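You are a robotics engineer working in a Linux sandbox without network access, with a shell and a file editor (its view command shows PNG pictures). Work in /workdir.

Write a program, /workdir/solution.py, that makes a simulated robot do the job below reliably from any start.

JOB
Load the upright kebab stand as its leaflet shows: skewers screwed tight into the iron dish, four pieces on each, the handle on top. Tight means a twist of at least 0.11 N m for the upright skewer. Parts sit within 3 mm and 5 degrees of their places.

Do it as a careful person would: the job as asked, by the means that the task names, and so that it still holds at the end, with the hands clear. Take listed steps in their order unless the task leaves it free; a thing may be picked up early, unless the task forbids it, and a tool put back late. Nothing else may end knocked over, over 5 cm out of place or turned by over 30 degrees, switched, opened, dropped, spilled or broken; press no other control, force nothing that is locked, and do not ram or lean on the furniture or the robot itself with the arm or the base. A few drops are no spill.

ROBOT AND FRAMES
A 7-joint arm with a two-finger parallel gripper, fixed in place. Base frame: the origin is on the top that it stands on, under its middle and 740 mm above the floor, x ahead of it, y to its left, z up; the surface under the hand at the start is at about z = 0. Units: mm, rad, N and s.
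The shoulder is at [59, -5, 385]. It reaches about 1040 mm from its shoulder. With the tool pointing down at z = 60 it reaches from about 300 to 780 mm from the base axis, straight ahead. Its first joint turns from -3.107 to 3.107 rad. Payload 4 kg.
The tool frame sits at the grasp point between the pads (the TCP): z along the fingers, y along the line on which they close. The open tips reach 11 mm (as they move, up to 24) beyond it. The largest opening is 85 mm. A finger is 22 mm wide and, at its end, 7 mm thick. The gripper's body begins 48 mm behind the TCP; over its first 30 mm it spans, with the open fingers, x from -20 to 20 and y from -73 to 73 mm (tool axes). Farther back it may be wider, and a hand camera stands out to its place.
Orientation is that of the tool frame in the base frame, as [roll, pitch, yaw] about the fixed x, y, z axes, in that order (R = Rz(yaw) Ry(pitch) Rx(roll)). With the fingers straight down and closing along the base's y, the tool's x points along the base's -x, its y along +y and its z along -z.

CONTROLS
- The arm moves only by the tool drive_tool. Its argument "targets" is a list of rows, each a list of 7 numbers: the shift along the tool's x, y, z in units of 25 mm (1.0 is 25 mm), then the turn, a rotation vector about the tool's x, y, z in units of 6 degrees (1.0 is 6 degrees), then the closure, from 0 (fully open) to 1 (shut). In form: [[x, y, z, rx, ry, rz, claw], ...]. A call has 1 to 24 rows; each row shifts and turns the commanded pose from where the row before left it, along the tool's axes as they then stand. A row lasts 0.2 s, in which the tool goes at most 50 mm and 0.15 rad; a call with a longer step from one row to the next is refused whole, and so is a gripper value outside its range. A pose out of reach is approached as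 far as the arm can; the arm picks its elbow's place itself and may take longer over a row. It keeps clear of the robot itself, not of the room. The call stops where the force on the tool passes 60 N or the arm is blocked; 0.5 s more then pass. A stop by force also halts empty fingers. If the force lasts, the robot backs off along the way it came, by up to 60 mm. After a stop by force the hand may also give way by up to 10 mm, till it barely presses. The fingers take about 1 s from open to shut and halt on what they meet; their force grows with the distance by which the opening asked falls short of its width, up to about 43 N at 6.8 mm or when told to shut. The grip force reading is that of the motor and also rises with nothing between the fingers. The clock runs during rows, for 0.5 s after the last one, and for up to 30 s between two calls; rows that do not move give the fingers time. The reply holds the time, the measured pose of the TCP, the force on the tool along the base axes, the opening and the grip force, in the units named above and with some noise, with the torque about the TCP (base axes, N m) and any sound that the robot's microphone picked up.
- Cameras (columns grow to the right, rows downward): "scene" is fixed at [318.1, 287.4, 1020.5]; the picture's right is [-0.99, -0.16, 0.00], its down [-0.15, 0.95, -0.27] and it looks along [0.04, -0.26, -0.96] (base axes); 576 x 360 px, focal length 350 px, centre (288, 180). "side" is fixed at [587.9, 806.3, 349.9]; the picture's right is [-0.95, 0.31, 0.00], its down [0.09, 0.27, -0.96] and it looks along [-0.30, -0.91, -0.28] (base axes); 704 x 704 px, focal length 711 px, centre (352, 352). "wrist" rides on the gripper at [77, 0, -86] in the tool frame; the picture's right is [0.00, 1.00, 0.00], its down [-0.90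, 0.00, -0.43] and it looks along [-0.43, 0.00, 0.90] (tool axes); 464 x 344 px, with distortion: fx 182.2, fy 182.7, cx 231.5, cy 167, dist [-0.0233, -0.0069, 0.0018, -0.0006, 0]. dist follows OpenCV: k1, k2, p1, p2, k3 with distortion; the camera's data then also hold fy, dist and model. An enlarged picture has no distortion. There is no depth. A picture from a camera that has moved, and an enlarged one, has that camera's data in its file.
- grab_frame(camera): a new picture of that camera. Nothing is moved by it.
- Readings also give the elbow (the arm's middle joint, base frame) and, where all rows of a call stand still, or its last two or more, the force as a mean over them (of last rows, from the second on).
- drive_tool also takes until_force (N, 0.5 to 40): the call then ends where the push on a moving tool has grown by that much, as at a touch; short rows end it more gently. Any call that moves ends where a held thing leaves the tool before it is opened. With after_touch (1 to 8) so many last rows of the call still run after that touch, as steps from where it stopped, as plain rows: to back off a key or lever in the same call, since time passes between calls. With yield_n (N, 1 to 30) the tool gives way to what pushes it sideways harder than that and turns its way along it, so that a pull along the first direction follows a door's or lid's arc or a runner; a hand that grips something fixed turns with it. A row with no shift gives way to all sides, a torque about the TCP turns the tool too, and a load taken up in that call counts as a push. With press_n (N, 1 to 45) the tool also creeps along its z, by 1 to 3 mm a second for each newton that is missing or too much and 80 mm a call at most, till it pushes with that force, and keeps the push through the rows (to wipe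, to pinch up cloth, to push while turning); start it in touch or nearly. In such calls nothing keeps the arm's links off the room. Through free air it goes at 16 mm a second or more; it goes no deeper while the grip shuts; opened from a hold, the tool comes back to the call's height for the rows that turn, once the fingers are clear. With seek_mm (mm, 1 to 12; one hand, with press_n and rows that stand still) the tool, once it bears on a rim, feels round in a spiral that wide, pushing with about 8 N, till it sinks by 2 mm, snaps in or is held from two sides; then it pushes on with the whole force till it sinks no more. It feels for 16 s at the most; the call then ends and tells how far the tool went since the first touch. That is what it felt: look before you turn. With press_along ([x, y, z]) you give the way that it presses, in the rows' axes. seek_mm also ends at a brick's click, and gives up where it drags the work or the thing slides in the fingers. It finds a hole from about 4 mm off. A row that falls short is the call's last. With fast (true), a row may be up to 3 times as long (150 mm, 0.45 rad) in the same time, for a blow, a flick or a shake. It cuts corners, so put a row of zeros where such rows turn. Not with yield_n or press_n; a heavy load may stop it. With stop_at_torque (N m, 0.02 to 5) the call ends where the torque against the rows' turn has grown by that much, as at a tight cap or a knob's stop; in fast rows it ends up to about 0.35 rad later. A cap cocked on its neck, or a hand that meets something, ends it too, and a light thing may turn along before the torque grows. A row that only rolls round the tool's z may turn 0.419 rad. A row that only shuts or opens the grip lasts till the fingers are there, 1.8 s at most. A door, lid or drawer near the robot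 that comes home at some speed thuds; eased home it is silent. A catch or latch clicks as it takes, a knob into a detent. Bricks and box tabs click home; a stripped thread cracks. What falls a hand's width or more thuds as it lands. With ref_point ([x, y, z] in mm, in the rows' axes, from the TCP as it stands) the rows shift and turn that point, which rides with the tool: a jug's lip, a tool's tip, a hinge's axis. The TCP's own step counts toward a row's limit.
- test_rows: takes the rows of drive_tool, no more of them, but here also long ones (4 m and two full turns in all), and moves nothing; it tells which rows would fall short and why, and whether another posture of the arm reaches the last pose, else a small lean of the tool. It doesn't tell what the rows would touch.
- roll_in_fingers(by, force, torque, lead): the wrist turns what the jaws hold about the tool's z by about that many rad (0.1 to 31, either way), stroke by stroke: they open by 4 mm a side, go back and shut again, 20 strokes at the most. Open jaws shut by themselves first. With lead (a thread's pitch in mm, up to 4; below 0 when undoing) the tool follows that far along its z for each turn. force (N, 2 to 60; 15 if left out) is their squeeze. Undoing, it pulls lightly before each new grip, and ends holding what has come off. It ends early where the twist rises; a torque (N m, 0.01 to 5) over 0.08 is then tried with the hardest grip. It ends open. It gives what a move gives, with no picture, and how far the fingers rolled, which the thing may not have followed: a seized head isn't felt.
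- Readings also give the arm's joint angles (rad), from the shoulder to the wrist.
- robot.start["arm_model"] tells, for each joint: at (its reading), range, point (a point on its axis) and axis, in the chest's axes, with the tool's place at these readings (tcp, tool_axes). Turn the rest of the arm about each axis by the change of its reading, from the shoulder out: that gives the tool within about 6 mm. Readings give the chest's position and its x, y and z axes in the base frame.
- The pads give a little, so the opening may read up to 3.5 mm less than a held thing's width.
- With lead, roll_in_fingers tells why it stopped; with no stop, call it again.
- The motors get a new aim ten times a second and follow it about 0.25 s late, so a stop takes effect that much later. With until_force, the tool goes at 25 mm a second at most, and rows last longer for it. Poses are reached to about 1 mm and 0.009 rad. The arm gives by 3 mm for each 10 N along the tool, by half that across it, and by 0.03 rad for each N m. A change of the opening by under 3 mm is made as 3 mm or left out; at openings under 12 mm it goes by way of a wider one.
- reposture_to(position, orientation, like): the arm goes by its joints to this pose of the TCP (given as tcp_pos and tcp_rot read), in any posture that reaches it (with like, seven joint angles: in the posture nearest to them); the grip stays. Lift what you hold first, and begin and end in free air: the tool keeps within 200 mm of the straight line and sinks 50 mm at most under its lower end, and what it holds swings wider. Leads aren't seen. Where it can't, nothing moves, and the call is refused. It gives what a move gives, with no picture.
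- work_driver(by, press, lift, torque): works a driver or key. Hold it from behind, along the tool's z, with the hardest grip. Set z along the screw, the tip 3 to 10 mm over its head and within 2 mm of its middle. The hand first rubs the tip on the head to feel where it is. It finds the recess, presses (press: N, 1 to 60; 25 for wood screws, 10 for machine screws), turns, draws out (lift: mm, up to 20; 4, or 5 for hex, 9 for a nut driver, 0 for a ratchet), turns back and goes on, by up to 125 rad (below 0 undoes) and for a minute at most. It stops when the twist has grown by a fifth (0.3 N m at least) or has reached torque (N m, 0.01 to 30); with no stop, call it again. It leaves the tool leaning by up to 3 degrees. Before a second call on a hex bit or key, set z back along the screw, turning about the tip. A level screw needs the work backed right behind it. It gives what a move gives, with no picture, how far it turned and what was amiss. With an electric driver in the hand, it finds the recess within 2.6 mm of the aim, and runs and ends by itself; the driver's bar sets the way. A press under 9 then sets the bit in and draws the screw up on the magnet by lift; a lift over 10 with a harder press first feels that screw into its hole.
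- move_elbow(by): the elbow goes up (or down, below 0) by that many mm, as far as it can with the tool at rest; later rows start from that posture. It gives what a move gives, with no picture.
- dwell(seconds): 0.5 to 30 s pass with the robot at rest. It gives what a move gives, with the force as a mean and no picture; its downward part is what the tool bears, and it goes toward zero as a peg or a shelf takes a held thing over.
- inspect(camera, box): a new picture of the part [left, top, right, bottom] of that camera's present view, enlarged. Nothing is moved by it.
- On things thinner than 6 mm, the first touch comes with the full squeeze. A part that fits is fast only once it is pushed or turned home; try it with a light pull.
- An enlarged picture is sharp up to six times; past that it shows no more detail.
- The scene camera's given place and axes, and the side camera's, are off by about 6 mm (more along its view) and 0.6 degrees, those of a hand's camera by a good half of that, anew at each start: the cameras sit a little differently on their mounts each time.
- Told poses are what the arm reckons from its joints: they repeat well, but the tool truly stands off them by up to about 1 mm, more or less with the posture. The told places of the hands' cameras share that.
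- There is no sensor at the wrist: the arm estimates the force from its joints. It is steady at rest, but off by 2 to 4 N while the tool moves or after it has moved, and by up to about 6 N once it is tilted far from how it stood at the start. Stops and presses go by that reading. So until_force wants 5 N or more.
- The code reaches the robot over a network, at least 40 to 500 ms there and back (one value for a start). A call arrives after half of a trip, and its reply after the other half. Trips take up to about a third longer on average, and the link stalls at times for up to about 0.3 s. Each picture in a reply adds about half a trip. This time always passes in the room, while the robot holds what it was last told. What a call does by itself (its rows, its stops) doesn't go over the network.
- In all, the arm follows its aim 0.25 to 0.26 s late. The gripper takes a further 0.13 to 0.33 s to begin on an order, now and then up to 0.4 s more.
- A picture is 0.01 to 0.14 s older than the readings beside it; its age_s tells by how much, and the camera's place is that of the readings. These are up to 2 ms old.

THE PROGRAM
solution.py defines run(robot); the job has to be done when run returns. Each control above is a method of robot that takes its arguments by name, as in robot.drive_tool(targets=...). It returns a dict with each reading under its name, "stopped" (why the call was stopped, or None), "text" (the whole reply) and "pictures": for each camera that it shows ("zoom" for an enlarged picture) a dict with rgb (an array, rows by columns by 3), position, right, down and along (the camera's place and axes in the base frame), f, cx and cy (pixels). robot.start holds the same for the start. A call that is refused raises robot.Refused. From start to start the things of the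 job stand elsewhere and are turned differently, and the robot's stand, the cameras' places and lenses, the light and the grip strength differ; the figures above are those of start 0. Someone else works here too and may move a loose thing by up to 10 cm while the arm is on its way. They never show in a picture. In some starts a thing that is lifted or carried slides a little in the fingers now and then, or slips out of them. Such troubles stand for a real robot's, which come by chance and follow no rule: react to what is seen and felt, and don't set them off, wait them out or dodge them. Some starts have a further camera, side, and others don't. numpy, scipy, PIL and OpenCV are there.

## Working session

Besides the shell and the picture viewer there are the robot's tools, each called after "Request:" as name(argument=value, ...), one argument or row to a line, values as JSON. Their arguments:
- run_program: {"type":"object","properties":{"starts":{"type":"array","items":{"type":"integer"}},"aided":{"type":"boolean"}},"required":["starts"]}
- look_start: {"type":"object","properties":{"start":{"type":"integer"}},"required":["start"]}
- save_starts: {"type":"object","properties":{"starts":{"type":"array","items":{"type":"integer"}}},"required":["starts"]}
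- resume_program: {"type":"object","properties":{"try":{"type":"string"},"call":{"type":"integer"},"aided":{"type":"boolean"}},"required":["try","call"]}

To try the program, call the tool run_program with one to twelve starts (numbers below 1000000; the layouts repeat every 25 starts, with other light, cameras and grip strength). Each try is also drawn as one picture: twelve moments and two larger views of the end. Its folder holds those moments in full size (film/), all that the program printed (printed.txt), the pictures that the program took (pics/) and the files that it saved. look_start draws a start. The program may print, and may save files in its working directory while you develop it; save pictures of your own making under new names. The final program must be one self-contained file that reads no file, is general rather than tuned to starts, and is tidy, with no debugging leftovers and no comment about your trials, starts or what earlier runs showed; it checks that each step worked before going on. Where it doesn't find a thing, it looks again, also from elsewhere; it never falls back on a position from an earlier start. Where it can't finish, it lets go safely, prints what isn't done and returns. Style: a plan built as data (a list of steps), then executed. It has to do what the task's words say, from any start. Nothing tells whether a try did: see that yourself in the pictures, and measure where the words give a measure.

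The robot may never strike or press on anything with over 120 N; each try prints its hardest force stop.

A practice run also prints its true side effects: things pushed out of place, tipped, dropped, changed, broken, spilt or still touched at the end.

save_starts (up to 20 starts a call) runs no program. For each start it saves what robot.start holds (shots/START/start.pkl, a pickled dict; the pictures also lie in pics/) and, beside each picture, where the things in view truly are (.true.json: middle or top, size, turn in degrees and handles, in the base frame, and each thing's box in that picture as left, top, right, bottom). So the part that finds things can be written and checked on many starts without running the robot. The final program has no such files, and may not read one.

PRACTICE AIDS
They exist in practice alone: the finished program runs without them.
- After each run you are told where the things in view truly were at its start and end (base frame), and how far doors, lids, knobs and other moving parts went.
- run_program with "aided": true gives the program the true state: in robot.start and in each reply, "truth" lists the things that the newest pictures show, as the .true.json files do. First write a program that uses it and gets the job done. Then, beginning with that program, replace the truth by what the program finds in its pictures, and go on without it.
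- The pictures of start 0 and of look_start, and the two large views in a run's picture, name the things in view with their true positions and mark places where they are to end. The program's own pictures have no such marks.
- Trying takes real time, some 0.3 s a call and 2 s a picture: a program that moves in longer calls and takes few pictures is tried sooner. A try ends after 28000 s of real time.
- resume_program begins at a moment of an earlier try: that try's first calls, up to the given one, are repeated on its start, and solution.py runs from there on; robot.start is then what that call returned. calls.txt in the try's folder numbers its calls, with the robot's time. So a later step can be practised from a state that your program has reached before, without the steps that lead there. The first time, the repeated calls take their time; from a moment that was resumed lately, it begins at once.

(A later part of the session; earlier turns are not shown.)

```bash
cd /workdir; ls; wc -l src/*.py; cat build.py; cat ex/dev.py
```

```text
build.py
dims.py
ed.py
ex
keep_020.py
keep_025.py
lib.py
m1.py
m2.py
mont.py
mounts.pkl
pics
runs
shots
solution.py
src
start0
t1.py
t10.py
t11.py
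t12.py
t13.py
t14.py
t15.py
t16.py
t17.py
t18.py
t19.py
t2.py
t20.py
t21.py
t22.py
t23.py
t24.py
t25.py
t26.py
t27.py
t28.py
t3.py
t4.py
t5.py
t6.py
t7.py
t8.py
t9.py
truths.txt
v
    14 src/s0_head.py
   185 src/s1_geom.py
   330 src/s2_arm.py
   175 src/s3_view.py
   169 src/s4_fit.py
   120 src/s5_map.py
   126 src/s6_piece.py
   163 src/s7_parts.py
   425 src/s8_eyes.py
   264 src/s9a_hands.py
   372 src/s9b_job.py
    58 src/s9c_plan.py
  2401 total
import glob,sys
def source(extra=()):
    return ''.join(open(f).read() for f in sorted(glob.glob('/workdir/src/s*.py')))+''.join('\n\n'+open(f).read() for f in extra)
if __name__=='__main__':
    open('/workdir/solution.py','w').write(source(sys.argv[1:]))
import pickle, time
LOG = []
np.set_printoptions(precision=2, suppress=True, linewidth=200)
def short(v):
    if isinstance(v, tuple): return ''
    if isinstance(v, (float, np.floating)): return f'{v:.2f}'
    return str(v)
def note(tag, views, *values):
    line = tag + ' ' + ' '.join(short(v) for v in values)
    with open('log.txt', 'a') as f: f.write(f'{len(LOG)} ' + line + '\n')
    LOG.append(dict(tag=tag, values=values, views=[dict(png=cv2.imencode('.png', v.rgb)[1], told=(v.told.p, v.told.R), mount=(v.mount.p, v.mount.R), hand=(v.hand.p, v.hand.R), w=v.w, raw={k: x for k, x in v.raw.items() if k != 'rgb'}) for v in views]))
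def WORLD(w):
    pp = lambda p: p and (p.p, p.R)
    part = lambda p: (p.name, pp(p.pose), p.doubt)
    return dict(fixed={k: pp(getattr(w, k)) for k in ('dish', 'leaflet', 'rack', 'slate', 'lid')}, loose=[part(p) for p in w.loose], stacks=[[part(p) for p in s] for s in w.stacks])
def TRUTH(job, name):
    if 'truth' not in job.arm.robot.start or True: return ''
    r = job.arm.robot.grab_frame(camera='wrist')
    return [(t['centre'][:2], t['yaw']) for t in r['truth'] if name in t['name']]
_read = Arm.read
USUAL = {'t','tcp_pos','tcp_rot','contact_force','mean force','wrist_torque','width','grasp_force','joint angles','stopped','text','pictures','elbow','chest position','chest axes','arm_model','truth','stops so far','heard',"joints allow a turn about the tool's z of"}
def _reading(self, reply):
    extra = {k: v for k, v in reply.items() if k not in USUAL and not k.startswith('stopped in')}
    if extra or any(w in reply.get('text', '') for w in ('sound', 'thud', 'click', 'crack', 'heard')): note('EXTRA', [], str(extra)[:200], [l for l in reply.get('text', '').splitlines() if any(w in l for w in ('sound', 'thud', 'click', 'crack', 'heard'))])
    if reply['stopped'] and 'changed by as much' not in reply['stopped']: note('STOP', [], reply['stopped'][:200])
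    return _read(self, reply)
Arm.read = _reading
_run = run
_Job = Job.__init__
JOBS = []
def _init(self, robot): JOBS.append(self); _Job(self, robot)
Job.__init__ = _init
def run(robot):
    t0 = time.time()
    try: _run(robot)
    except Exception as e:
        import traceback
        note('CRASH', [], traceback.format_exc()); print('CRASH', repr(e)[:100])
    finally:
        j = JOBS[0]; w = j.world
        pickle.dump(dict(log=LOG, tones=j.eyes.hand_tones, world={k: (getattr(w, k).p, getattr(w, k).R) for k in ('dish', 'leaflet', 'rack', 'slate', 'lid') if getattr(w, k)}), open('log.pkl', 'wb'))
        print('real', round(time.time() - t0), 'cpu', round(time.process_time()))
```

```bash
cd /workdir; cat src/s9b_job.py
```

```text
# --------------------------------------------------------------------------
# The steps of the job
# --------------------------------------------------------------------------

THREAD_TURNS = 4.0
TIGHT = 0.22
HANDLE_SEAT = LEDGE + 1.0


class Job:
    """Each step checks its own result, raises Trouble if that is lacking, and can then be tried again."""

    def __init__(self, robot):
        self.world = World()
        self.arm = Arm(robot, self.world.solids)
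        self.eyes = Eyes(robot, self.arm, self.world)
        self.hands = Hands(self.arm, self.world, self.eyes)
        self.posts = []
        self.wound = {}
        self.offered = set()

    def survey(self):
        self.eyes.survey()

    def calibrate(self):
        self.eyes.calibrate()

    def chart(self):
        """Also settles the order of the studs: the one that is hardest to get round comes first."""
        self.eyes.chart()
        reaches = [norm((self.world.dish(at) - SHOULDER)[:2]) for at in POSTS]
        self.posts = sorted(range(len(POSTS)), key=lambda k: -abs(reaches[k] - 450))

    def on_post(self, k, height, turn=0.0):
        """A pose on the axis of a stud, with x pointing away from the dish's middle."""
        return self.world.dish @ Pose(POSTS[k] + UP * height, spin(bearing(POSTS[k]) + turn))

    def over(self, target, k, height):
        """The target, moved onto the stud's axis as it was last measured."""
        return Pose(self.on_post(k, height).p, target.R)

    # Skewers

    def stand_skewer(self, number):
        """Sets a skewer on its stud and starts the thread."""
        world, arm, hands, k = self.world, self.arm, self.hands, self.posts[number]
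        if world.stacks[k]:
            return
        part = self.eyes.skewer()
        if part.pose.tilt > 20 * DEG:
            if not hands.move_to_slate(part):
                part.snags += 1
                raise Trouble("no way to grip the fallen skewer")
            part = self.eyes.skewer()
        places = [(0.0, [self.on_post(k, STUD_TOP + 50, turn), self.on_post(k, BOSS_TOP, turn - 70 * DEG),
                         self.on_post(k, BOSS_TOP, turn - 35 * DEG), self.on_post(k, BOSS_TOP, turn)])
                  for turn in np.arange(0, 360, 20) * DEG]
        move = hands.choose(part, places)
        if move is None:
            part.snags += 1
            raise Trouble("no way to grip the skewer")
        poses = move.poses
        hands.take(move)
        hands.lift()
        hands.bring([poses[0], poses[-1], poses[1]])
        self.eyes.stand()
        view = self.eyes.cameras.close(hands.held_pose()([[0, 0, 0], [0, 0, ROD_TOP]]), 18)
        pose, support = fit(SKEWER, hands.held_pose(), [view], spread(0.7, 0.5, 0.4, 0.01), 8)
        note("held skewer", [view], support, hands.held_pose().local(pose.p), angle_between(pose.axis, hands.held_pose().axis) / DEG)  # dev
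        if support < 0.3:
            raise Trouble("the skewer has shifted in the fingers")
        hands.carry(arm.pose.inverse() @ pose)
        for offset in [0 * UP, *ring(1.3, 6, arm.pose.yaw), *ring(2.6, 10)]:
            hands.place(self.over(poses[0], k, STUD_TOP + 2.5).shifted(offset), 0.5)
            hands.feel(hands.for_part(self.over(poses[0], k, BOSS_TOP - 1).shifted(offset)), 1.5, 8.0)
            foot = world.dish.local(hands.held_pose().p)[2]
            note("stud", [], offset, foot, arm.force)  # dev
            if foot < STUD_TOP - 3.2:
                break
            arm.line(arm.pose.raised(4), 4.0)
        else:
            raise Trouble("the skewer does not find its stud")
        if foot < BOSS_TOP + 1:
            raise Trouble("the skewer met no stud")
        solids, self.wound[k] = world.solids(), 0.0
        world.stacks[k].append(Part("skewer", Pose(POSTS[k] + UP * (BOSS_TOP + 2))))
        try:
            self.wound[k] = hands.sweep(hands.held_pose().p, -2 * np.pi, solids, PITCH)
        finally:
            hands.let_go()
        note("stood", [], self.wound[k] / DEG)  # dev

    def wind(self, number):
        """Runs the skewer down its thread by the rod, until the rod slips in the fingers."""
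        world, arm, hands, k = self.world, self.arm, self.hands, self.posts[number]
        self.stand_skewer(number)
        skewer = world.stacks[k][0]
        hold, lean = self.best_stroke(k)
        grasp = hold.grasp(lean)
        pose = self.on_post(k, skewer.pose.p[2]) @ grasp
        arm.grip(hold.open)
        hands.go(pose.raised(60), [pose])
        self.eyes.stand()
        pose = self.on_post(k, skewer.pose.p[2]) @ grasp
        arm.line(pose.raised(45))
        if hands.feel(pose, 5.0):
            raise Trouble("the fingers do not get round the skewer")
        centre, solids, pinched = self.on_post(k, 0).p, world.solids(but=skewer), grasp.local(UP * hold.height)
        for _ in range(30):
            left = THREAD_TURNS * 2 * np.pi - self.wound[k]
            if left < 30 * DEG:
                break
            hands.sweep(centre, left, solids)
            arm.settle(hand_at(at_height(centre, arm.pose(pinched)[2]), hand_axes(arm.pose.yaw, lean), pinched[2]),
                       pinched, 0.6)
            arm.grip(hold.shut)
            if not arm.gripping():
                world.stacks[k].clear()
                world.mislay(skewer, centre)
                raise Trouble("the skewer is not between the fingers")
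            force = arm.force  # dev
            turned = hands.sweep(centre, -left, solids, PITCH)
            self.wound[k] += turned
            note("stroke", [], turned / DEG, lean / DEG, force, arm.force, arm.joints[[2, 4, 6]])  # dev
            arm.grip(hold.open)
        else:
            raise Trouble("there is no room to turn the skewer")
        arm.line(arm.pose.raised(60))
        skewer.pose = Pose(POSTS[k] + UP * BOSS_TOP)

    def best_stroke(self, k):
        """A hold on this skewer, and the lean that allows long strokes round it."""
        skewer = self.world.stacks[k][0]
        solids, centre = self.world.solids(but=skewer), self.on_post(k, 0).p
        best = (0.0, None, None)
        for lean in np.array([0, 6, -6, 12, -12, 18, -18, 26, -26]) * DEG:
            if 5.4 * (1 - abs(lean)) <= best[0]:
                break
            for hold in (Hold(skewer, turn * DEG, height=102.0) for turn in range(0, 360, 45)):
                pose = self.on_post(k, BOSS_TOP) @ hold.grasp(lean)
                if self.hands.strain([pose.raised(60), pose], hold.open, solids, 4.0) < 30:
                    arc = 4 * DEG * sum(len(self.hands.swing_round(pose, centre, way, hold.open, solids, 4.0))
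                                        for way in (-2 * np.pi, 2 * np.pi))
                    merit = arc * (1 - abs(lean)) - 0.02 * abs(twist_of(pose) - twist_of(self.arm.pose))
                    best = max(best, (merit, hold, lean), key=lambda stroke: stroke[0])
        if best[1] is None:
            raise Unreachable("there is no room to turn the skewer")
        return best[1:]

    def tighten(self, number):
        """Turns the knurled nut a little at a time, until it holds the twist or begins to turn the heavy dish."""
        world, arm, hands, k = self.world, self.arm, self.hands, self.posts[number]
        opening = NUT_WIDTH + 10.5
        lean, azimuth, arc = self.best_pinch(k, opening)

        def pinch(turned):
            return hand_at(self.on_post(k, BOSS_TOP + NUT_HEIGHT / 2).p, hand_axes(azimuth - turned, lean), 13.5)

        arm.grip(opening)
        hands.go(backed(pinch(0), 70), [pinch(arc), pinch(0)])
        self.eyes.stand()
        hands.approach(pinch(0), 0.6)
        turned, tight, yaws, twists = 0.0, False, [world.dish.yaw], [0.0, 0.0]
        while not tight and len(yaws) < 20:
            step = (4 if max(twists[-2:]) > TIGHT else 6) * DEG
            if turned + step > arc:
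                arm.follow([pinch(angle) for angle in np.linspace(turned, 0, 8)])
                turned = 0.0
            arm.grip(0.0)
            if not NUT_WIDTH - 3.6 < arm.opening < NUT_WIDTH + 3:
                raise Trouble("the nut is not between the fingers")
            arm.follow([pinch(turned + share * step) for share in (0.5, 1.0)], 2.0)
            turned += step
            held = self.twist_about(k)
            arm.grip(opening)
            twists.append(held - self.twist_about(k))
            self.eyes.stand()
            yaws.append(world.dish.yaw)
            dish_follows = wrap(yaws[-2] - yaws[-1]) > 1.2 * DEG and wrap(yaws[0] - yaws[-1]) > 2 * DEG
            tight = dish_follows or np.mean(twists[-3:]) >= TIGHT
            note("pinch", [], lean / DEG, arc / DEG, len(yaws) - 1, twists[-1], wrap(yaws[-1] - yaws[0]) / DEG)  # dev
        arm.line(backed(arm.pose, 70))
        if not tight:
            self.wound[k] -= 3 * np.pi
            self.wind(number)
            raise Trouble("the skewer is not tight yet")

    def twist_about(self, k):
        arm = self.arm
        return arm.torque[2] + np.cross(arm.pose.p - self.on_post(k, 0).p, arm.force)[2] / 1000

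    def best_pinch(self, k, opening):
        """The lean and turn at which the fingers get round the nut, and how far they can turn it from there."""
        solids, nut = self.world.solids(), self.on_post(k, BOSS_TOP + NUT_HEIGHT / 2).p
        best = (np.inf, None, None, None)
        for (cost, lean), turn in itertools.product(((0, 37), (5, 33), (10, 42), (20, -45), (25, -50), (25, -40)),
                                                    np.arange(0, 360, 8) * DEG):
            pose = hand_at(nut, hand_axes(turn, lean * DEG), 13.5)
            if cost < best[0]:
                cost += self.hands.strain([backed(pose, 70), backed(pose, 35), pose], opening, solids, 1.0)
            if cost < best[0]:
                path = self.hands.swing_round(pose, nut, -41 * DEG, opening, solids, 1.0)
                if len(path) >= 3:
                    cost += 4 * (10 - len(path)) + self.hands.strain([backed(path[-1], 70), backed(path[-1], 35)], opening, solids)
                    best = min(best, (cost, lean * DEG, turn, len(path) * 4 * DEG), key=lambda choice: choice[0])
        if best[1] is None:
            raise Unreachable("the fingers cannot get round the nut")
        return best[1:]

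    # Pieces

    def threading(self, name, k):
        """A move that takes a piece of this kind onto the skewer.

        A piece that leans, lies on its side or is hard to get at is stood on the slate first.
        """
        world, eyes, hands = self.world, self.eyes, self.hands
        kind = KINDS[name]
        heights = TIP + kind.height / 2 + 40, max(world.seat(name, k).p[2] + 1, LEDGE - 12)
        places = [(0.0 if turn % 90 == 0 else 150.0 if kind.square else 3.0,
                   [self.on_post(k, height, turn * DEG) for height in heights])
                  for turn in sorted(range(0, 360, 15), key=lambda turn: turn % 90)]
        piece, moved = eyes.piece(name), False
        for _ in range(5):
            move = hands.choose(piece, places) if piece.pose.tilt < DEG else None
            if move and (move.cost < 150 or moved):
                return move
            stood = hands.move_to_slate(piece)
            if stood is None:
                piece.snags += 1
                self.make_room(piece)
            moved = stood is not None and eyes.measure_piece(stood)
            piece = stood if moved else eyes.piece(name)
        raise Trouble(f"no way to grip the {name} piece")

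    def make_room(self, piece):
        """Moves the nearest other piece away from this one."""
        near = [other for other in self.world.loose
                if other.kind and other is not piece and norm(other.pose.p - piece.pose.p) < 90]
        for other in sorted(near, key=lambda other: norm(other.pose.p - piece.pose.p)):
            if self.eyes.measure_piece(other) and self.hands.move_to_slate(other):
                return

    def thread(self, name, number):
        """Threads a piece, unless one has come to lie in its place in an earlier attempt."""
        world, k = self.world, self.posts[number]
        if not ((name, k) in self.offered and self.eyes.sits_on(name, k, 2)):
            self.slide_on(name, k)
            if not self.eyes.sits_on(name, k):
                raise Trouble(f"the {name} piece is not in its place")
        world.stacks[k].append(Part(name, world.seat(name, k)))

    def slide_on(self, name, k):
        world, arm, eyes, hands = self.world, self.arm, self.eyes, self.hands
        move = self.threading(name, k)
        part, poses = move.part, move.poses
        seat, over, past = world.seat(name, k).p[2], TIP + part.underside, poses[-1].p[2] - world.dish.p[2]
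        hands.take(move)
        before = eyes.cameras.close(hands.held_pose().p, 40), arm.pose
        hands.lift()
        self.offered.add((name, k))
        hands.bring(poses)
        view = eyes.stand_view(hands.held_pose()(balls_in_box(-part.half, part.half)[:, :3]))
        eyes.stand(view)
        shift, alike = hole_shift(before, (view, arm.pose), hands.in_hand @ Pose(UP * part.underside))
        note("slip", [before[0], view], name, shift, alike, ((hands.in_hand.p, hands.in_hand.R), ))  # dev
        if norm(shift) > 2.5 or alike < 0.55:
            raise Trouble(f"the {name} piece has shifted in the fingers")
        for offset in [0 * UP, *ring(1.5, 4, arm.pose.yaw)]:
            hands.place(self.over(poses[0], k, over + 5 if not norm(offset) else LEDGE + part.underside + 3).shifted(offset), 0.8)
            touched = hands.feel(hands.for_part(self.over(poses[0], k, past).shifted(offset)), 3.0, 6.0)
            height = world.dish.local(hands.held_pose().p)[2]
            note("thread", [], offset, touched, height - part.underside, arm.force, arm.opening)  # dev
            if height - part.underside < LEDGE - 4:
                break
            if height > over - 6:
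                raise Trouble(f"the {name} piece missed the skewer")
        else:
            raise Trouble(f"the {name} piece hangs on the skewer's shoulder")
        heights = np.arange(height, seat + 0.5, -1.0)
        if len(heights) > 2:
            path = [arm.pose.raised(z - height) for z in heights]
            gaps = clearance(path, arm.balls(hands.hold.open, np.zeros((0, 4))), world.solids())
            clear = [gap > 2.0 and reachable(pose) for gap, pose in zip(gaps, path)] + [False]
            hands.feel(path[max(clear.index(False) - 1, 0)], 4.0, 6.0)
        note("release", [], world.dish.local(hands.held_pose().p)[2] - seat)  # dev
        hands.let_go()
        arm.line(arm.pose.raised(max(TIP + 30 - arm.pose.p[2], 10)), 12.0)

    def square(self, number):
        """Pinches the topmost cube where it lies, since it may have spun on the skewer as it was let go."""
        world, arm, hands, k = self.world, self.arm, self.hands, self.posts[number]
        cube = world.stacks[k][-1]
        seat, rod = world.dish @ cube.pose, post(self.on_post(k, 0), ROD_WIDTH / 2, 0, TIP, 3.0)
        move = hands.choose(Part(cube.name, seat), [(0.0, [seat])], world.solids(but=cube) + [rod])
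        if move is None:
            raise Unreachable("the fingers cannot get round it")
        arm.grip(move.hold.open)
        hands.go(backed(seat @ move.grasp, 70), [seat @ move.grasp])
        self.eyes.stand()
        hands.approach(world.dish @ cube.pose @ move.grasp, 0.8)
        arm.grip(move.hold.shut)
        true = arm.gripping() and arm.opening < move.hold.width + 0.5
        note("square", [], cube.name, arm.opening, arm.squeeze, arm.force)  # dev
        arm.grip(move.hold.open)
        arm.line(backed(arm.pose, 70), 12.0)
        if not true:
            raise Trouble("it does not lie flat between the fingers")

    # The handle

    def fit_handle(self):
        world, arm, hands = self.world, self.arm, self.hands
        part = self.eyes.handle()
        places = [(0.0, [world.dish @ Pose(UP * height, spin(turn * DEG)) for height in (TIP + 30, LEDGE)])
                  for turn in (0, 120, 240)]
        move = hands.choose(part, places, liking=lambda turn: 0.2 * abs(turn % 120 - 60))
        if move is None:
            raise Trouble("no way to grip the handle")
        turn = round(wrap(move.poses[0].yaw - world.dish.yaw) / (120 * DEG)) * 120 * DEG
        hands.take(move)
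        hands.lift()
        hands.bring(move.poses)
        for _ in range(3):
            view = self.eyes.cameras.close(np.vstack([hands.held_pose()(POSTS), world.dish(np.add(POSTS, UP * TIP)),
                                                      world.dish(np.add(POSTS, UP * LEDGE))]), 14)
            self.eyes.stand()
            pose, support = fit(HANDLE, hands.held_pose(), [view], spread(1.5, 1.5, 2, 2), 8)
            note("held handle", [view], support, hands.held_pose().local(pose.p), rotvec(hands.held_pose().R.T @ pose.R) / DEG)  # dev
            if support < 0.35:
                raise Trouble("the handle has shifted in the fingers")
            hands.carry(arm.pose.inverse() @ pose)
            hands.place(world.dish @ Pose(UP * (TIP + 3), spin(turn)), 0.5)
            touched = hands.feel(hands.for_part(world.dish @ Pose(UP * (LEDGE + 0.3), spin(turn))), 1.5, 9.0)
            height = world.dish.local(hands.held_pose().p)[2]
            note("pins", [], touched, height, arm.force)  # dev
            if height < TIP - 8:
                break
            hands.place(world.dish @ Pose(UP * (TIP + 30), spin(turn)))
        else:
            raise Trouble("the handle's eyes do not find the skewers")
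        hands.let_go()
        part.pose = world.dish @ Pose(UP * HANDLE_SEAT, spin(turn))
        world.loose.append(part)
        arm.line(backed(arm.pose, 50))
        if not self.eyes.handle_is_at(part.pose):
            raise Trouble("the handle is not down on the skewers")

    def withdraw(self):
        arm = self.arm
        arm.line(arm.lifted(arm.pose, 300))

    def recover(self):
        """Gets the hand empty and into free air after a failed attempt."""
        arm, hands = self.arm, self.hands
        for _ in range(3):
            if hands.holding():
                try:
                    arm.line(arm.lifted(arm.pose, min(arm.pose.p[2] + 110, 260)), 10.0)
                    hands.set_down()
                except Trouble as trouble:
                    print(f"setting down: {trouble}")
        if hands.holding():
            hands.feel(arm.pose.raised(-arm.pose.p[2]), 3.0)
        if hands.part:
            self.world.mislay(hands.part, arm.pose.p)
            hands.let_go()
        elif arm.gripping():
            arm.grip(arm.opening + 12)
        arm.line(arm.lifted(arm.pose, 200), 15.0)
```

```bash
cd /workdir; cat src/s0_head.py src/s9a_hands.py src/s9c_plan.py
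```

```text
"""Loads the upright kebab stand as its leaflet shows.

The scene camera gives a rough map of the counter. The hand camera measures
each part just before it is gripped and again before it is fitted.
"""

import collections
import functools
import itertools

import cv2
import numpy as np
from scipy import ndimage, optimize
from scipy.spatial.transform import Rotation


# --------------------------------------------------------------------------
# Gripping and carrying
# --------------------------------------------------------------------------

LEANS = (0, 6, 12, 18, 24, 30, 36, 42, 48, 54)
TOUCH = 7.0


class Hold:
    """How a part is gripped: at which height on its axis, how far the fingers may pass that, and the openings."""

    def __init__(self, part, turn=0.0, play=6.0, height=84.0):
        self.turn = turn
        if part.kind:
            self.height, self.room = 0.0, part.underside - 3.5
            self.width = 2 * part.half[0 if abs(np.sin(turn)) > 0.7 else 1]
            self.shut, self.open = self.width - 3.5, self.width + 2 * play
            return
        if part.name == "handle":
            self.height, self.room, self.width = KNOB_MIDDLE, 9.5, KNOB_WIDTH
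        elif part.pose.tilt < 20 * DEG:
            self.height, self.room, self.width = height, 16.0, ROD_WIDTH
        else:
            self.height, self.room, self.width = 36.0, 9.0, ROD_WIDTH
        self.shut, self.open = 0.0, self.width + 3 * play

    def bite(self, lean):
        """How far the finger tips reach past the gripped point."""
        return (self.room - PAD_HALF_WIDTH * abs(np.sin(lean))) / np.cos(lean)

    def grasp(self, lean, shy=0.0):
        """The tool's pose in the part's frame; `shy` holds the fingers back."""
        return hand_at(UP * self.height, hand_axes(self.turn, lean), tip_depth(self.width) - self.bite(lean) + shy)


class Move:
    """A chosen way to take a part and the poses to which it is then to go."""

    def __init__(self, cost, part, hold, grasp, poses):
        self.cost, self.part, self.hold, self.grasp, self.poses = cost, part, hold, grasp, poses


def backed(pose, by):
    return pose.shifted(-pose.axis * by)


def steepness(pose):
    """The cost of a leaning hand; it is higher where the camera hangs low."""
    lean = angle_between(pose.axis, -UP) / DEG
    return lean * (0.6 if pose.R[2, 0] < 0 else 0.5) + 4 * max(lean - 45, 0)


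class Hands:
    """Picks parts up, carries them and puts them down."""

    def __init__(self, arm, world, eyes):
        self.arm, self.world, self.eyes = arm, world, eyes
        self.part = self.hold = self.in_hand = None
        self.shunned = []

    def strain(self, poses, opening, solids, least=1.5):
        """The cost of having the hand at these poses: infinite if it cannot be, high where it went wrong before."""
        if not all(reachable(pose) for pose in poses):
            return np.inf
        gap = clearance(poses, self.arm.balls(opening, np.zeros((0, 4))), solids).min()
        if gap < least:
            return np.inf
        spans = [norm(wrist_of(pose) - SHOULDER) for pose in poses]
        cost = 3 * max(5 - gap, 0) + 0.3 * max(WRIST_REACH[0] + 20 - min(spans), max(spans) - WRIST_REACH[1] + 20, 0)
        cost += 0.3 * max(abs(twist_of(poses[0])) / DEG - 135, 0)
        for bad in self.shunned:
            if norm(bad.p - poses[-1].p) < 25 and abs(bad.R[:, 1] @ poses[-1].R[:, 1]) > 0.9:
                cost += 40 if angle_between(bad.axis, poses[-1].axis) > 9 * DEG else 80
        return cost

    def taking(self, part, turn, lean, solids):
        """The cheapest hold on the part from this direction: its cost, the hold and the tool's pose on the part."""
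        best = (np.inf, None, None)
        for shy, play in itertools.product((0, 2, 4, 7, 10), (6.0, 3.0)):
            hold = Hold(part, turn, play)
            grasp, cost = hold.grasp(lean, shy), 4 * shy + 2 * (6 - play) + 10 * max(shy - hold.bite(lean), 0)
            pose = part.pose @ grasp
            if cost < best[0] and shy * np.cos(lean) < hold.room + 1:
                cost += max(self.strain([backed(pose, 45), backed(pose, 20), pose], hold.open, solids),
                            self.strain([pose.raised(30), pose], hold.width, solids))
                best = min(best, (cost, hold, grasp), key=lambda option: option[0])
        return best

    def choose(self, part, places, solids=None, liking=lambda turn: 0.0):
        """The best move of the part to one of the places, or None. A place is a cost and the part's poses there."""
        solids = solids or self.world.solids(but=part)
        options = []
        for turn, lean in itertools.product(range(0, 360, 15 if part.round else 90), {*LEANS, *np.negative(LEANS)}):
            grasp = Hold(part, turn * DEG).grasp(lean * DEG)
            cost = steepness(part.pose @ grasp) + steepness(places[0][1][0] @ grasp) + liking(turn)
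            options.append((cost + 0.02 * abs(twist_of(part.pose @ grasp)) / DEG, turn * DEG, lean * DEG))
        best, limit = None, 300.0
        for cost, turn, lean in sorted(options):
            if cost >= limit:
                break
            taking, hold, grasp = self.taking(part, turn, lean, solids)
            for extra, poses in places:
                if cost + taking + extra < limit:
                    total = cost + taking + extra + self.strain([pose @ grasp for pose in poses], hold.open, solids)
                    if total < limit:
                        best, limit = Move(total, part, hold, grasp, poses), total
        note("choose", [], part.name, best and (round(best.cost), round(angle_between(best.grasp.axis, -UP) / DEG * np.sign(-best.grasp.R[2, 0])), best.hold.open).__repr__(), (WORLD(self.world), ))  # dev
        return best

    def go(self, pose, then):
        """Travels to the pose from which the others are to be reached; they are shunned if that cannot be."""
        try:
            self.arm.travel(pose, then=then)
        except Unreachable:
            self.shunned.append(then[-1])
            raise

    def approach(self, pose, within=1.2):
        """Comes in along the fingers, feeling for anything in the way."""
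        arm = self.arm
        start = backed(pose, min(32.0, norm(pose.p - arm.pose.p)))
        if norm(start.p - arm.pose.p) > 1.5:
            arm.line(start)
        if self.feel(pose, 4.0) and norm(pose.p - arm.pose.p) > 2.0:
            note("blocked", [], pose.local(arm.pose.p), arm.force)  # dev
            self.shunned.append(pose)
            arm.line(start)
            raise Trouble("something is in the way of the fingers")
        arm.settle(pose, within=within)

    def feel(self, goal, step, force=TOUCH):
        """Moves until the goal or a touch, and tells whether it touched. A touch counts once it is felt twice."""
        arm, last = self.arm, None
        for _ in range(4):
            if not arm.line(goal, step, until_force=force):
                return False
            note("felt", [], arm.reply["stopped"][:60], norm(goal.p - arm.pose.p))  # dev
            if norm(goal.p - arm.pose.p) < 1.2 or last is not None and norm(arm.pose.p - last) < 1.2:
                break
            last = arm.pose.p
        return True

    def take(self, move, original=None):
        """Grips the part."""
        arm, part, hold = self.arm, move.part, move.hold
        pose = part.pose @ move.grasp
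        arm.grip(hold.open)
        self.go(backed(pose, 32), [pose])
        self.approach(pose)
        seen = arm.pose.inverse() @ part.pose
        arm.grip(hold.shut)
        self.world.loose.remove(original or part)
        self.part, self.hold = part, hold
        note("take", [], part.name, arm.opening, arm.reply["grasp_force"], pose.local(arm.pose.p))  # dev
        if not arm.gripping() or abs(arm.opening - hold.width) > 3.6:
            self.world.loose.append(Part(part.name, part.pose, 6.0))
            self.shunned.append(pose)
            self.let_go()
            arm.line(backed(arm.pose, 40))
            raise Trouble(f"the {part.name} is not between the fingers")
        middle = seen(UP * hold.height)
        self.carry(seen.turned(swing(seen.axis, seen.axis * [1, 0, 1]), middle).shifted(middle * [0, -1, 0]))

    def lift(self):
        if self.arm.line(self.arm.pose.raised(30), 8.0):
            raise Trouble(f"the {self.part.name} did not come up")

    def carry(self, in_hand):
        sagged = in_hand.shifted(-self.arm.pose.R[2] * self.part.sag)
        self.in_hand, self.arm.load = in_hand, np.vstack([self.part.balls(in_hand), self.part.balls(sagged)])

    def holding(self):
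        return self.part is not None and self.arm.gripping()

    def held_pose(self):
        return self.arm.pose @ self.in_hand

    def for_part(self, pose):
        """The tool's pose that has the held part at this one."""
        return pose @ self.in_hand.inverse()

    def bring(self, poses):
        """Carries the part to the first of these poses."""
        self.go(self.for_part(poses[0]), [self.for_part(pose) for pose in poses[1:]])

    def place(self, pose, within=1.2):
        """Moves the part straight to the pose, with its underside true."""
        goal = self.for_part(pose)
        if self.feel(goal, 4.0, 10.0) and norm(goal.p - self.arm.pose.p) > 2.0:
            raise Trouble(f"the {self.part.name} has met something too soon")
        self.arm.settle(goal, self.in_hand(-UP * self.part.underside), within)

    def let_go(self):
        self.arm.grip(self.hold.open)
        self.part = self.in_hand = self.arm.load = None

    def spots(self, part, near):
        """Free places on the slate where the part could stand upright."""
        return [(3.0 * rank, [pose.raised(20 + part.sag), pose]) for rank, spot in enumerate(self.world.free_spots(near)[:6])
                for pose in (Pose(spot + UP * part.underside, spin(turn * DEG)) for turn in range(0, 360, 30))]

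    def set_down(self, poses=None):
        """Stands the held part on the slate and leaves it there."""
        arm, part = self.arm, self.part
        if poses is None:
            solids, grasp = self.world.solids(), self.in_hand.inverse()
            poses = min(self.spots(part, arm.pose.p), key=lambda place: place[0] + self.strain(
                [pose @ grasp for pose in place[1]], self.hold.open, solids, 0.5))[1]
        self.bring(poses)
        if not self.feel(self.for_part(poses[-1].raised(12)), 3.0, 8.0):
            self.arm.settle(self.for_part(poses[-1].raised(12)))
            self.feel(self.for_part(poses[-1].raised(1.0)), 1.5, 5.0)
        self.let_go()
        self.world.loose.append(Part(part.name, poses[-1], 3.0))
        arm.line(backed(arm.pose, 45))
        return self.world.loose[-1]

    def move_to_slate(self, part):
        """Stands a measured part on a free spot, upright if it can; gives it as it is then, or None."""
        guises = [(0, part)]
        if part.kind and part.pose.tilt > 50 * DEG:
            guises += [(30, part.flipped()), (150, part.as_it_lies())]
        best, solids = (np.inf, None), self.world.solids(but=part)
        for cost, guise in guises:
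            move = self.choose(guise, self.spots(guise, part.pose.p), solids) if cost + 45 < best[0] else None
            if move and cost + move.cost < best[0]:
                best = (cost + move.cost, move)
        if best[1] is None:
            return None
        self.take(best[1], part)
        self.lift()
        return self.set_down(best[1].poses)

    def swing_round(self, pose, centre, angle, opening, solids, least):
        """The poses of the hand round the upright through the centre, as far toward the angle as it can go."""
        path = [pose]
        for turn in np.arange(1, abs(angle) // (4 * DEG) + 1) * 4 * DEG * np.sign(angle):
            pose = path[0].turned(spin(turn), centre)
            if not reachable(pose) or abs(posture(pose)[6]) > 2.7 and abs(posture(pose)[6]) > abs(posture(path[-1])[6]):
                break
            path.append(pose)
        gaps = clearance(path, self.arm.balls(opening, np.zeros((0, 4))), solids)
        return path[1:int(np.argmax(np.append(gaps, -1) < least))]

    def sweep(self, centre, angle, solids, lead=0.0):
        """Turns the hand about the upright through the centre, sinking by the lead; tells how far it turned."""
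        arm = self.arm
        start = arm.pose
        path = self.swing_round(start, centre, angle, arm.opening, solids, 3.0)
        path = [pose.raised(-lead * (k + 1) * 4 / 360) for k, pose in enumerate(path)]
        while path and not arm.can_follow(path):
            path = path[:-4]
        if not path:
            return 0.0
        turned = len(path) * 4 * DEG
        if angle_between(start.axis, -UP) < 0.015 and norm((start.p - centre)[:2]) < 0.8:
            stopped = arm.roll(-np.sign(angle) * turned, lead * turned / (2 * np.pi))
        else:
            stopped = arm.follow(path)
        if stopped:
            raise Trouble(f"the hand was stopped in its turn ({stopped})")
        return turned


# --------------------------------------------------------------------------
# The plan
# --------------------------------------------------------------------------

ATTEMPTS = 6
LEAFLET_ORDER = ("orange", "onion", "green", "paneer")

# The job cannot go on past a vital step that has failed.
Step = collections.namedtuple("Step", "words action arguments vital", defaults=((), True))


def make_plan():
    plan = [
        Step("find the dish, the leaflet, the rack and the slate", Job.survey),
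        Step("calibrate the hand camera on the dish", Job.calibrate),
        Step("map the loose parts", Job.chart),
    ]
    for number in range(len(POSTS)):
        plan += [
            Step(f"stand skewer {number + 1} on its stud", Job.stand_skewer, (number,)),
            Step(f"run skewer {number + 1} down its thread", Job.wind, (number,)),
            Step(f"tighten skewer {number + 1}", Job.tighten, (number,)),
        ]
    for name, number in itertools.product(LEAFLET_ORDER, range(len(POSTS))):
        plan.append(Step(f"thread the {name} piece on skewer {number + 1}", Job.thread, (name, number)))
        if KINDS[name].square:
            plan.append(Step(f"square the {name} piece on skewer {number + 1}", Job.square, (number,), vital=False))
    return plan + [Step("put the handle on", Job.fit_handle), Step("take the hand away", Job.withdraw)]


def attempt(job, robot, step):
    """Tries a step until it has worked; tells whether it did."""
    mishaps = Trouble, robot.Refused, ValueError, cv2.error
    for _ in range(ATTEMPTS):
        note("STEP", [], step.words, job.arm.reply["t"])  # dev
        try:
            step.action(job, *step.arguments)
            return True
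        except mishaps as trouble:
            print(f"{step.words}: {trouble}")
            note("TROUBLE", [], str(trouble), "" if isinstance(trouble, Trouble) else __import__("traceback").format_exc())  # dev
        try:
            job.recover()
        except mishaps as trouble:
            print(f"clearing up: {trouble}")
    return False


def run(robot):
    job, plan, undone = Job(robot), make_plan(), []
    for index, step in enumerate(plan):
        if not attempt(job, robot, step):
            undone += plan[index:] if step.vital else [step]
            if step.vital:
                break
    print("Not done: " + "; ".join(step.words for step in undone) if undone else "The kebab stand is loaded.")
```

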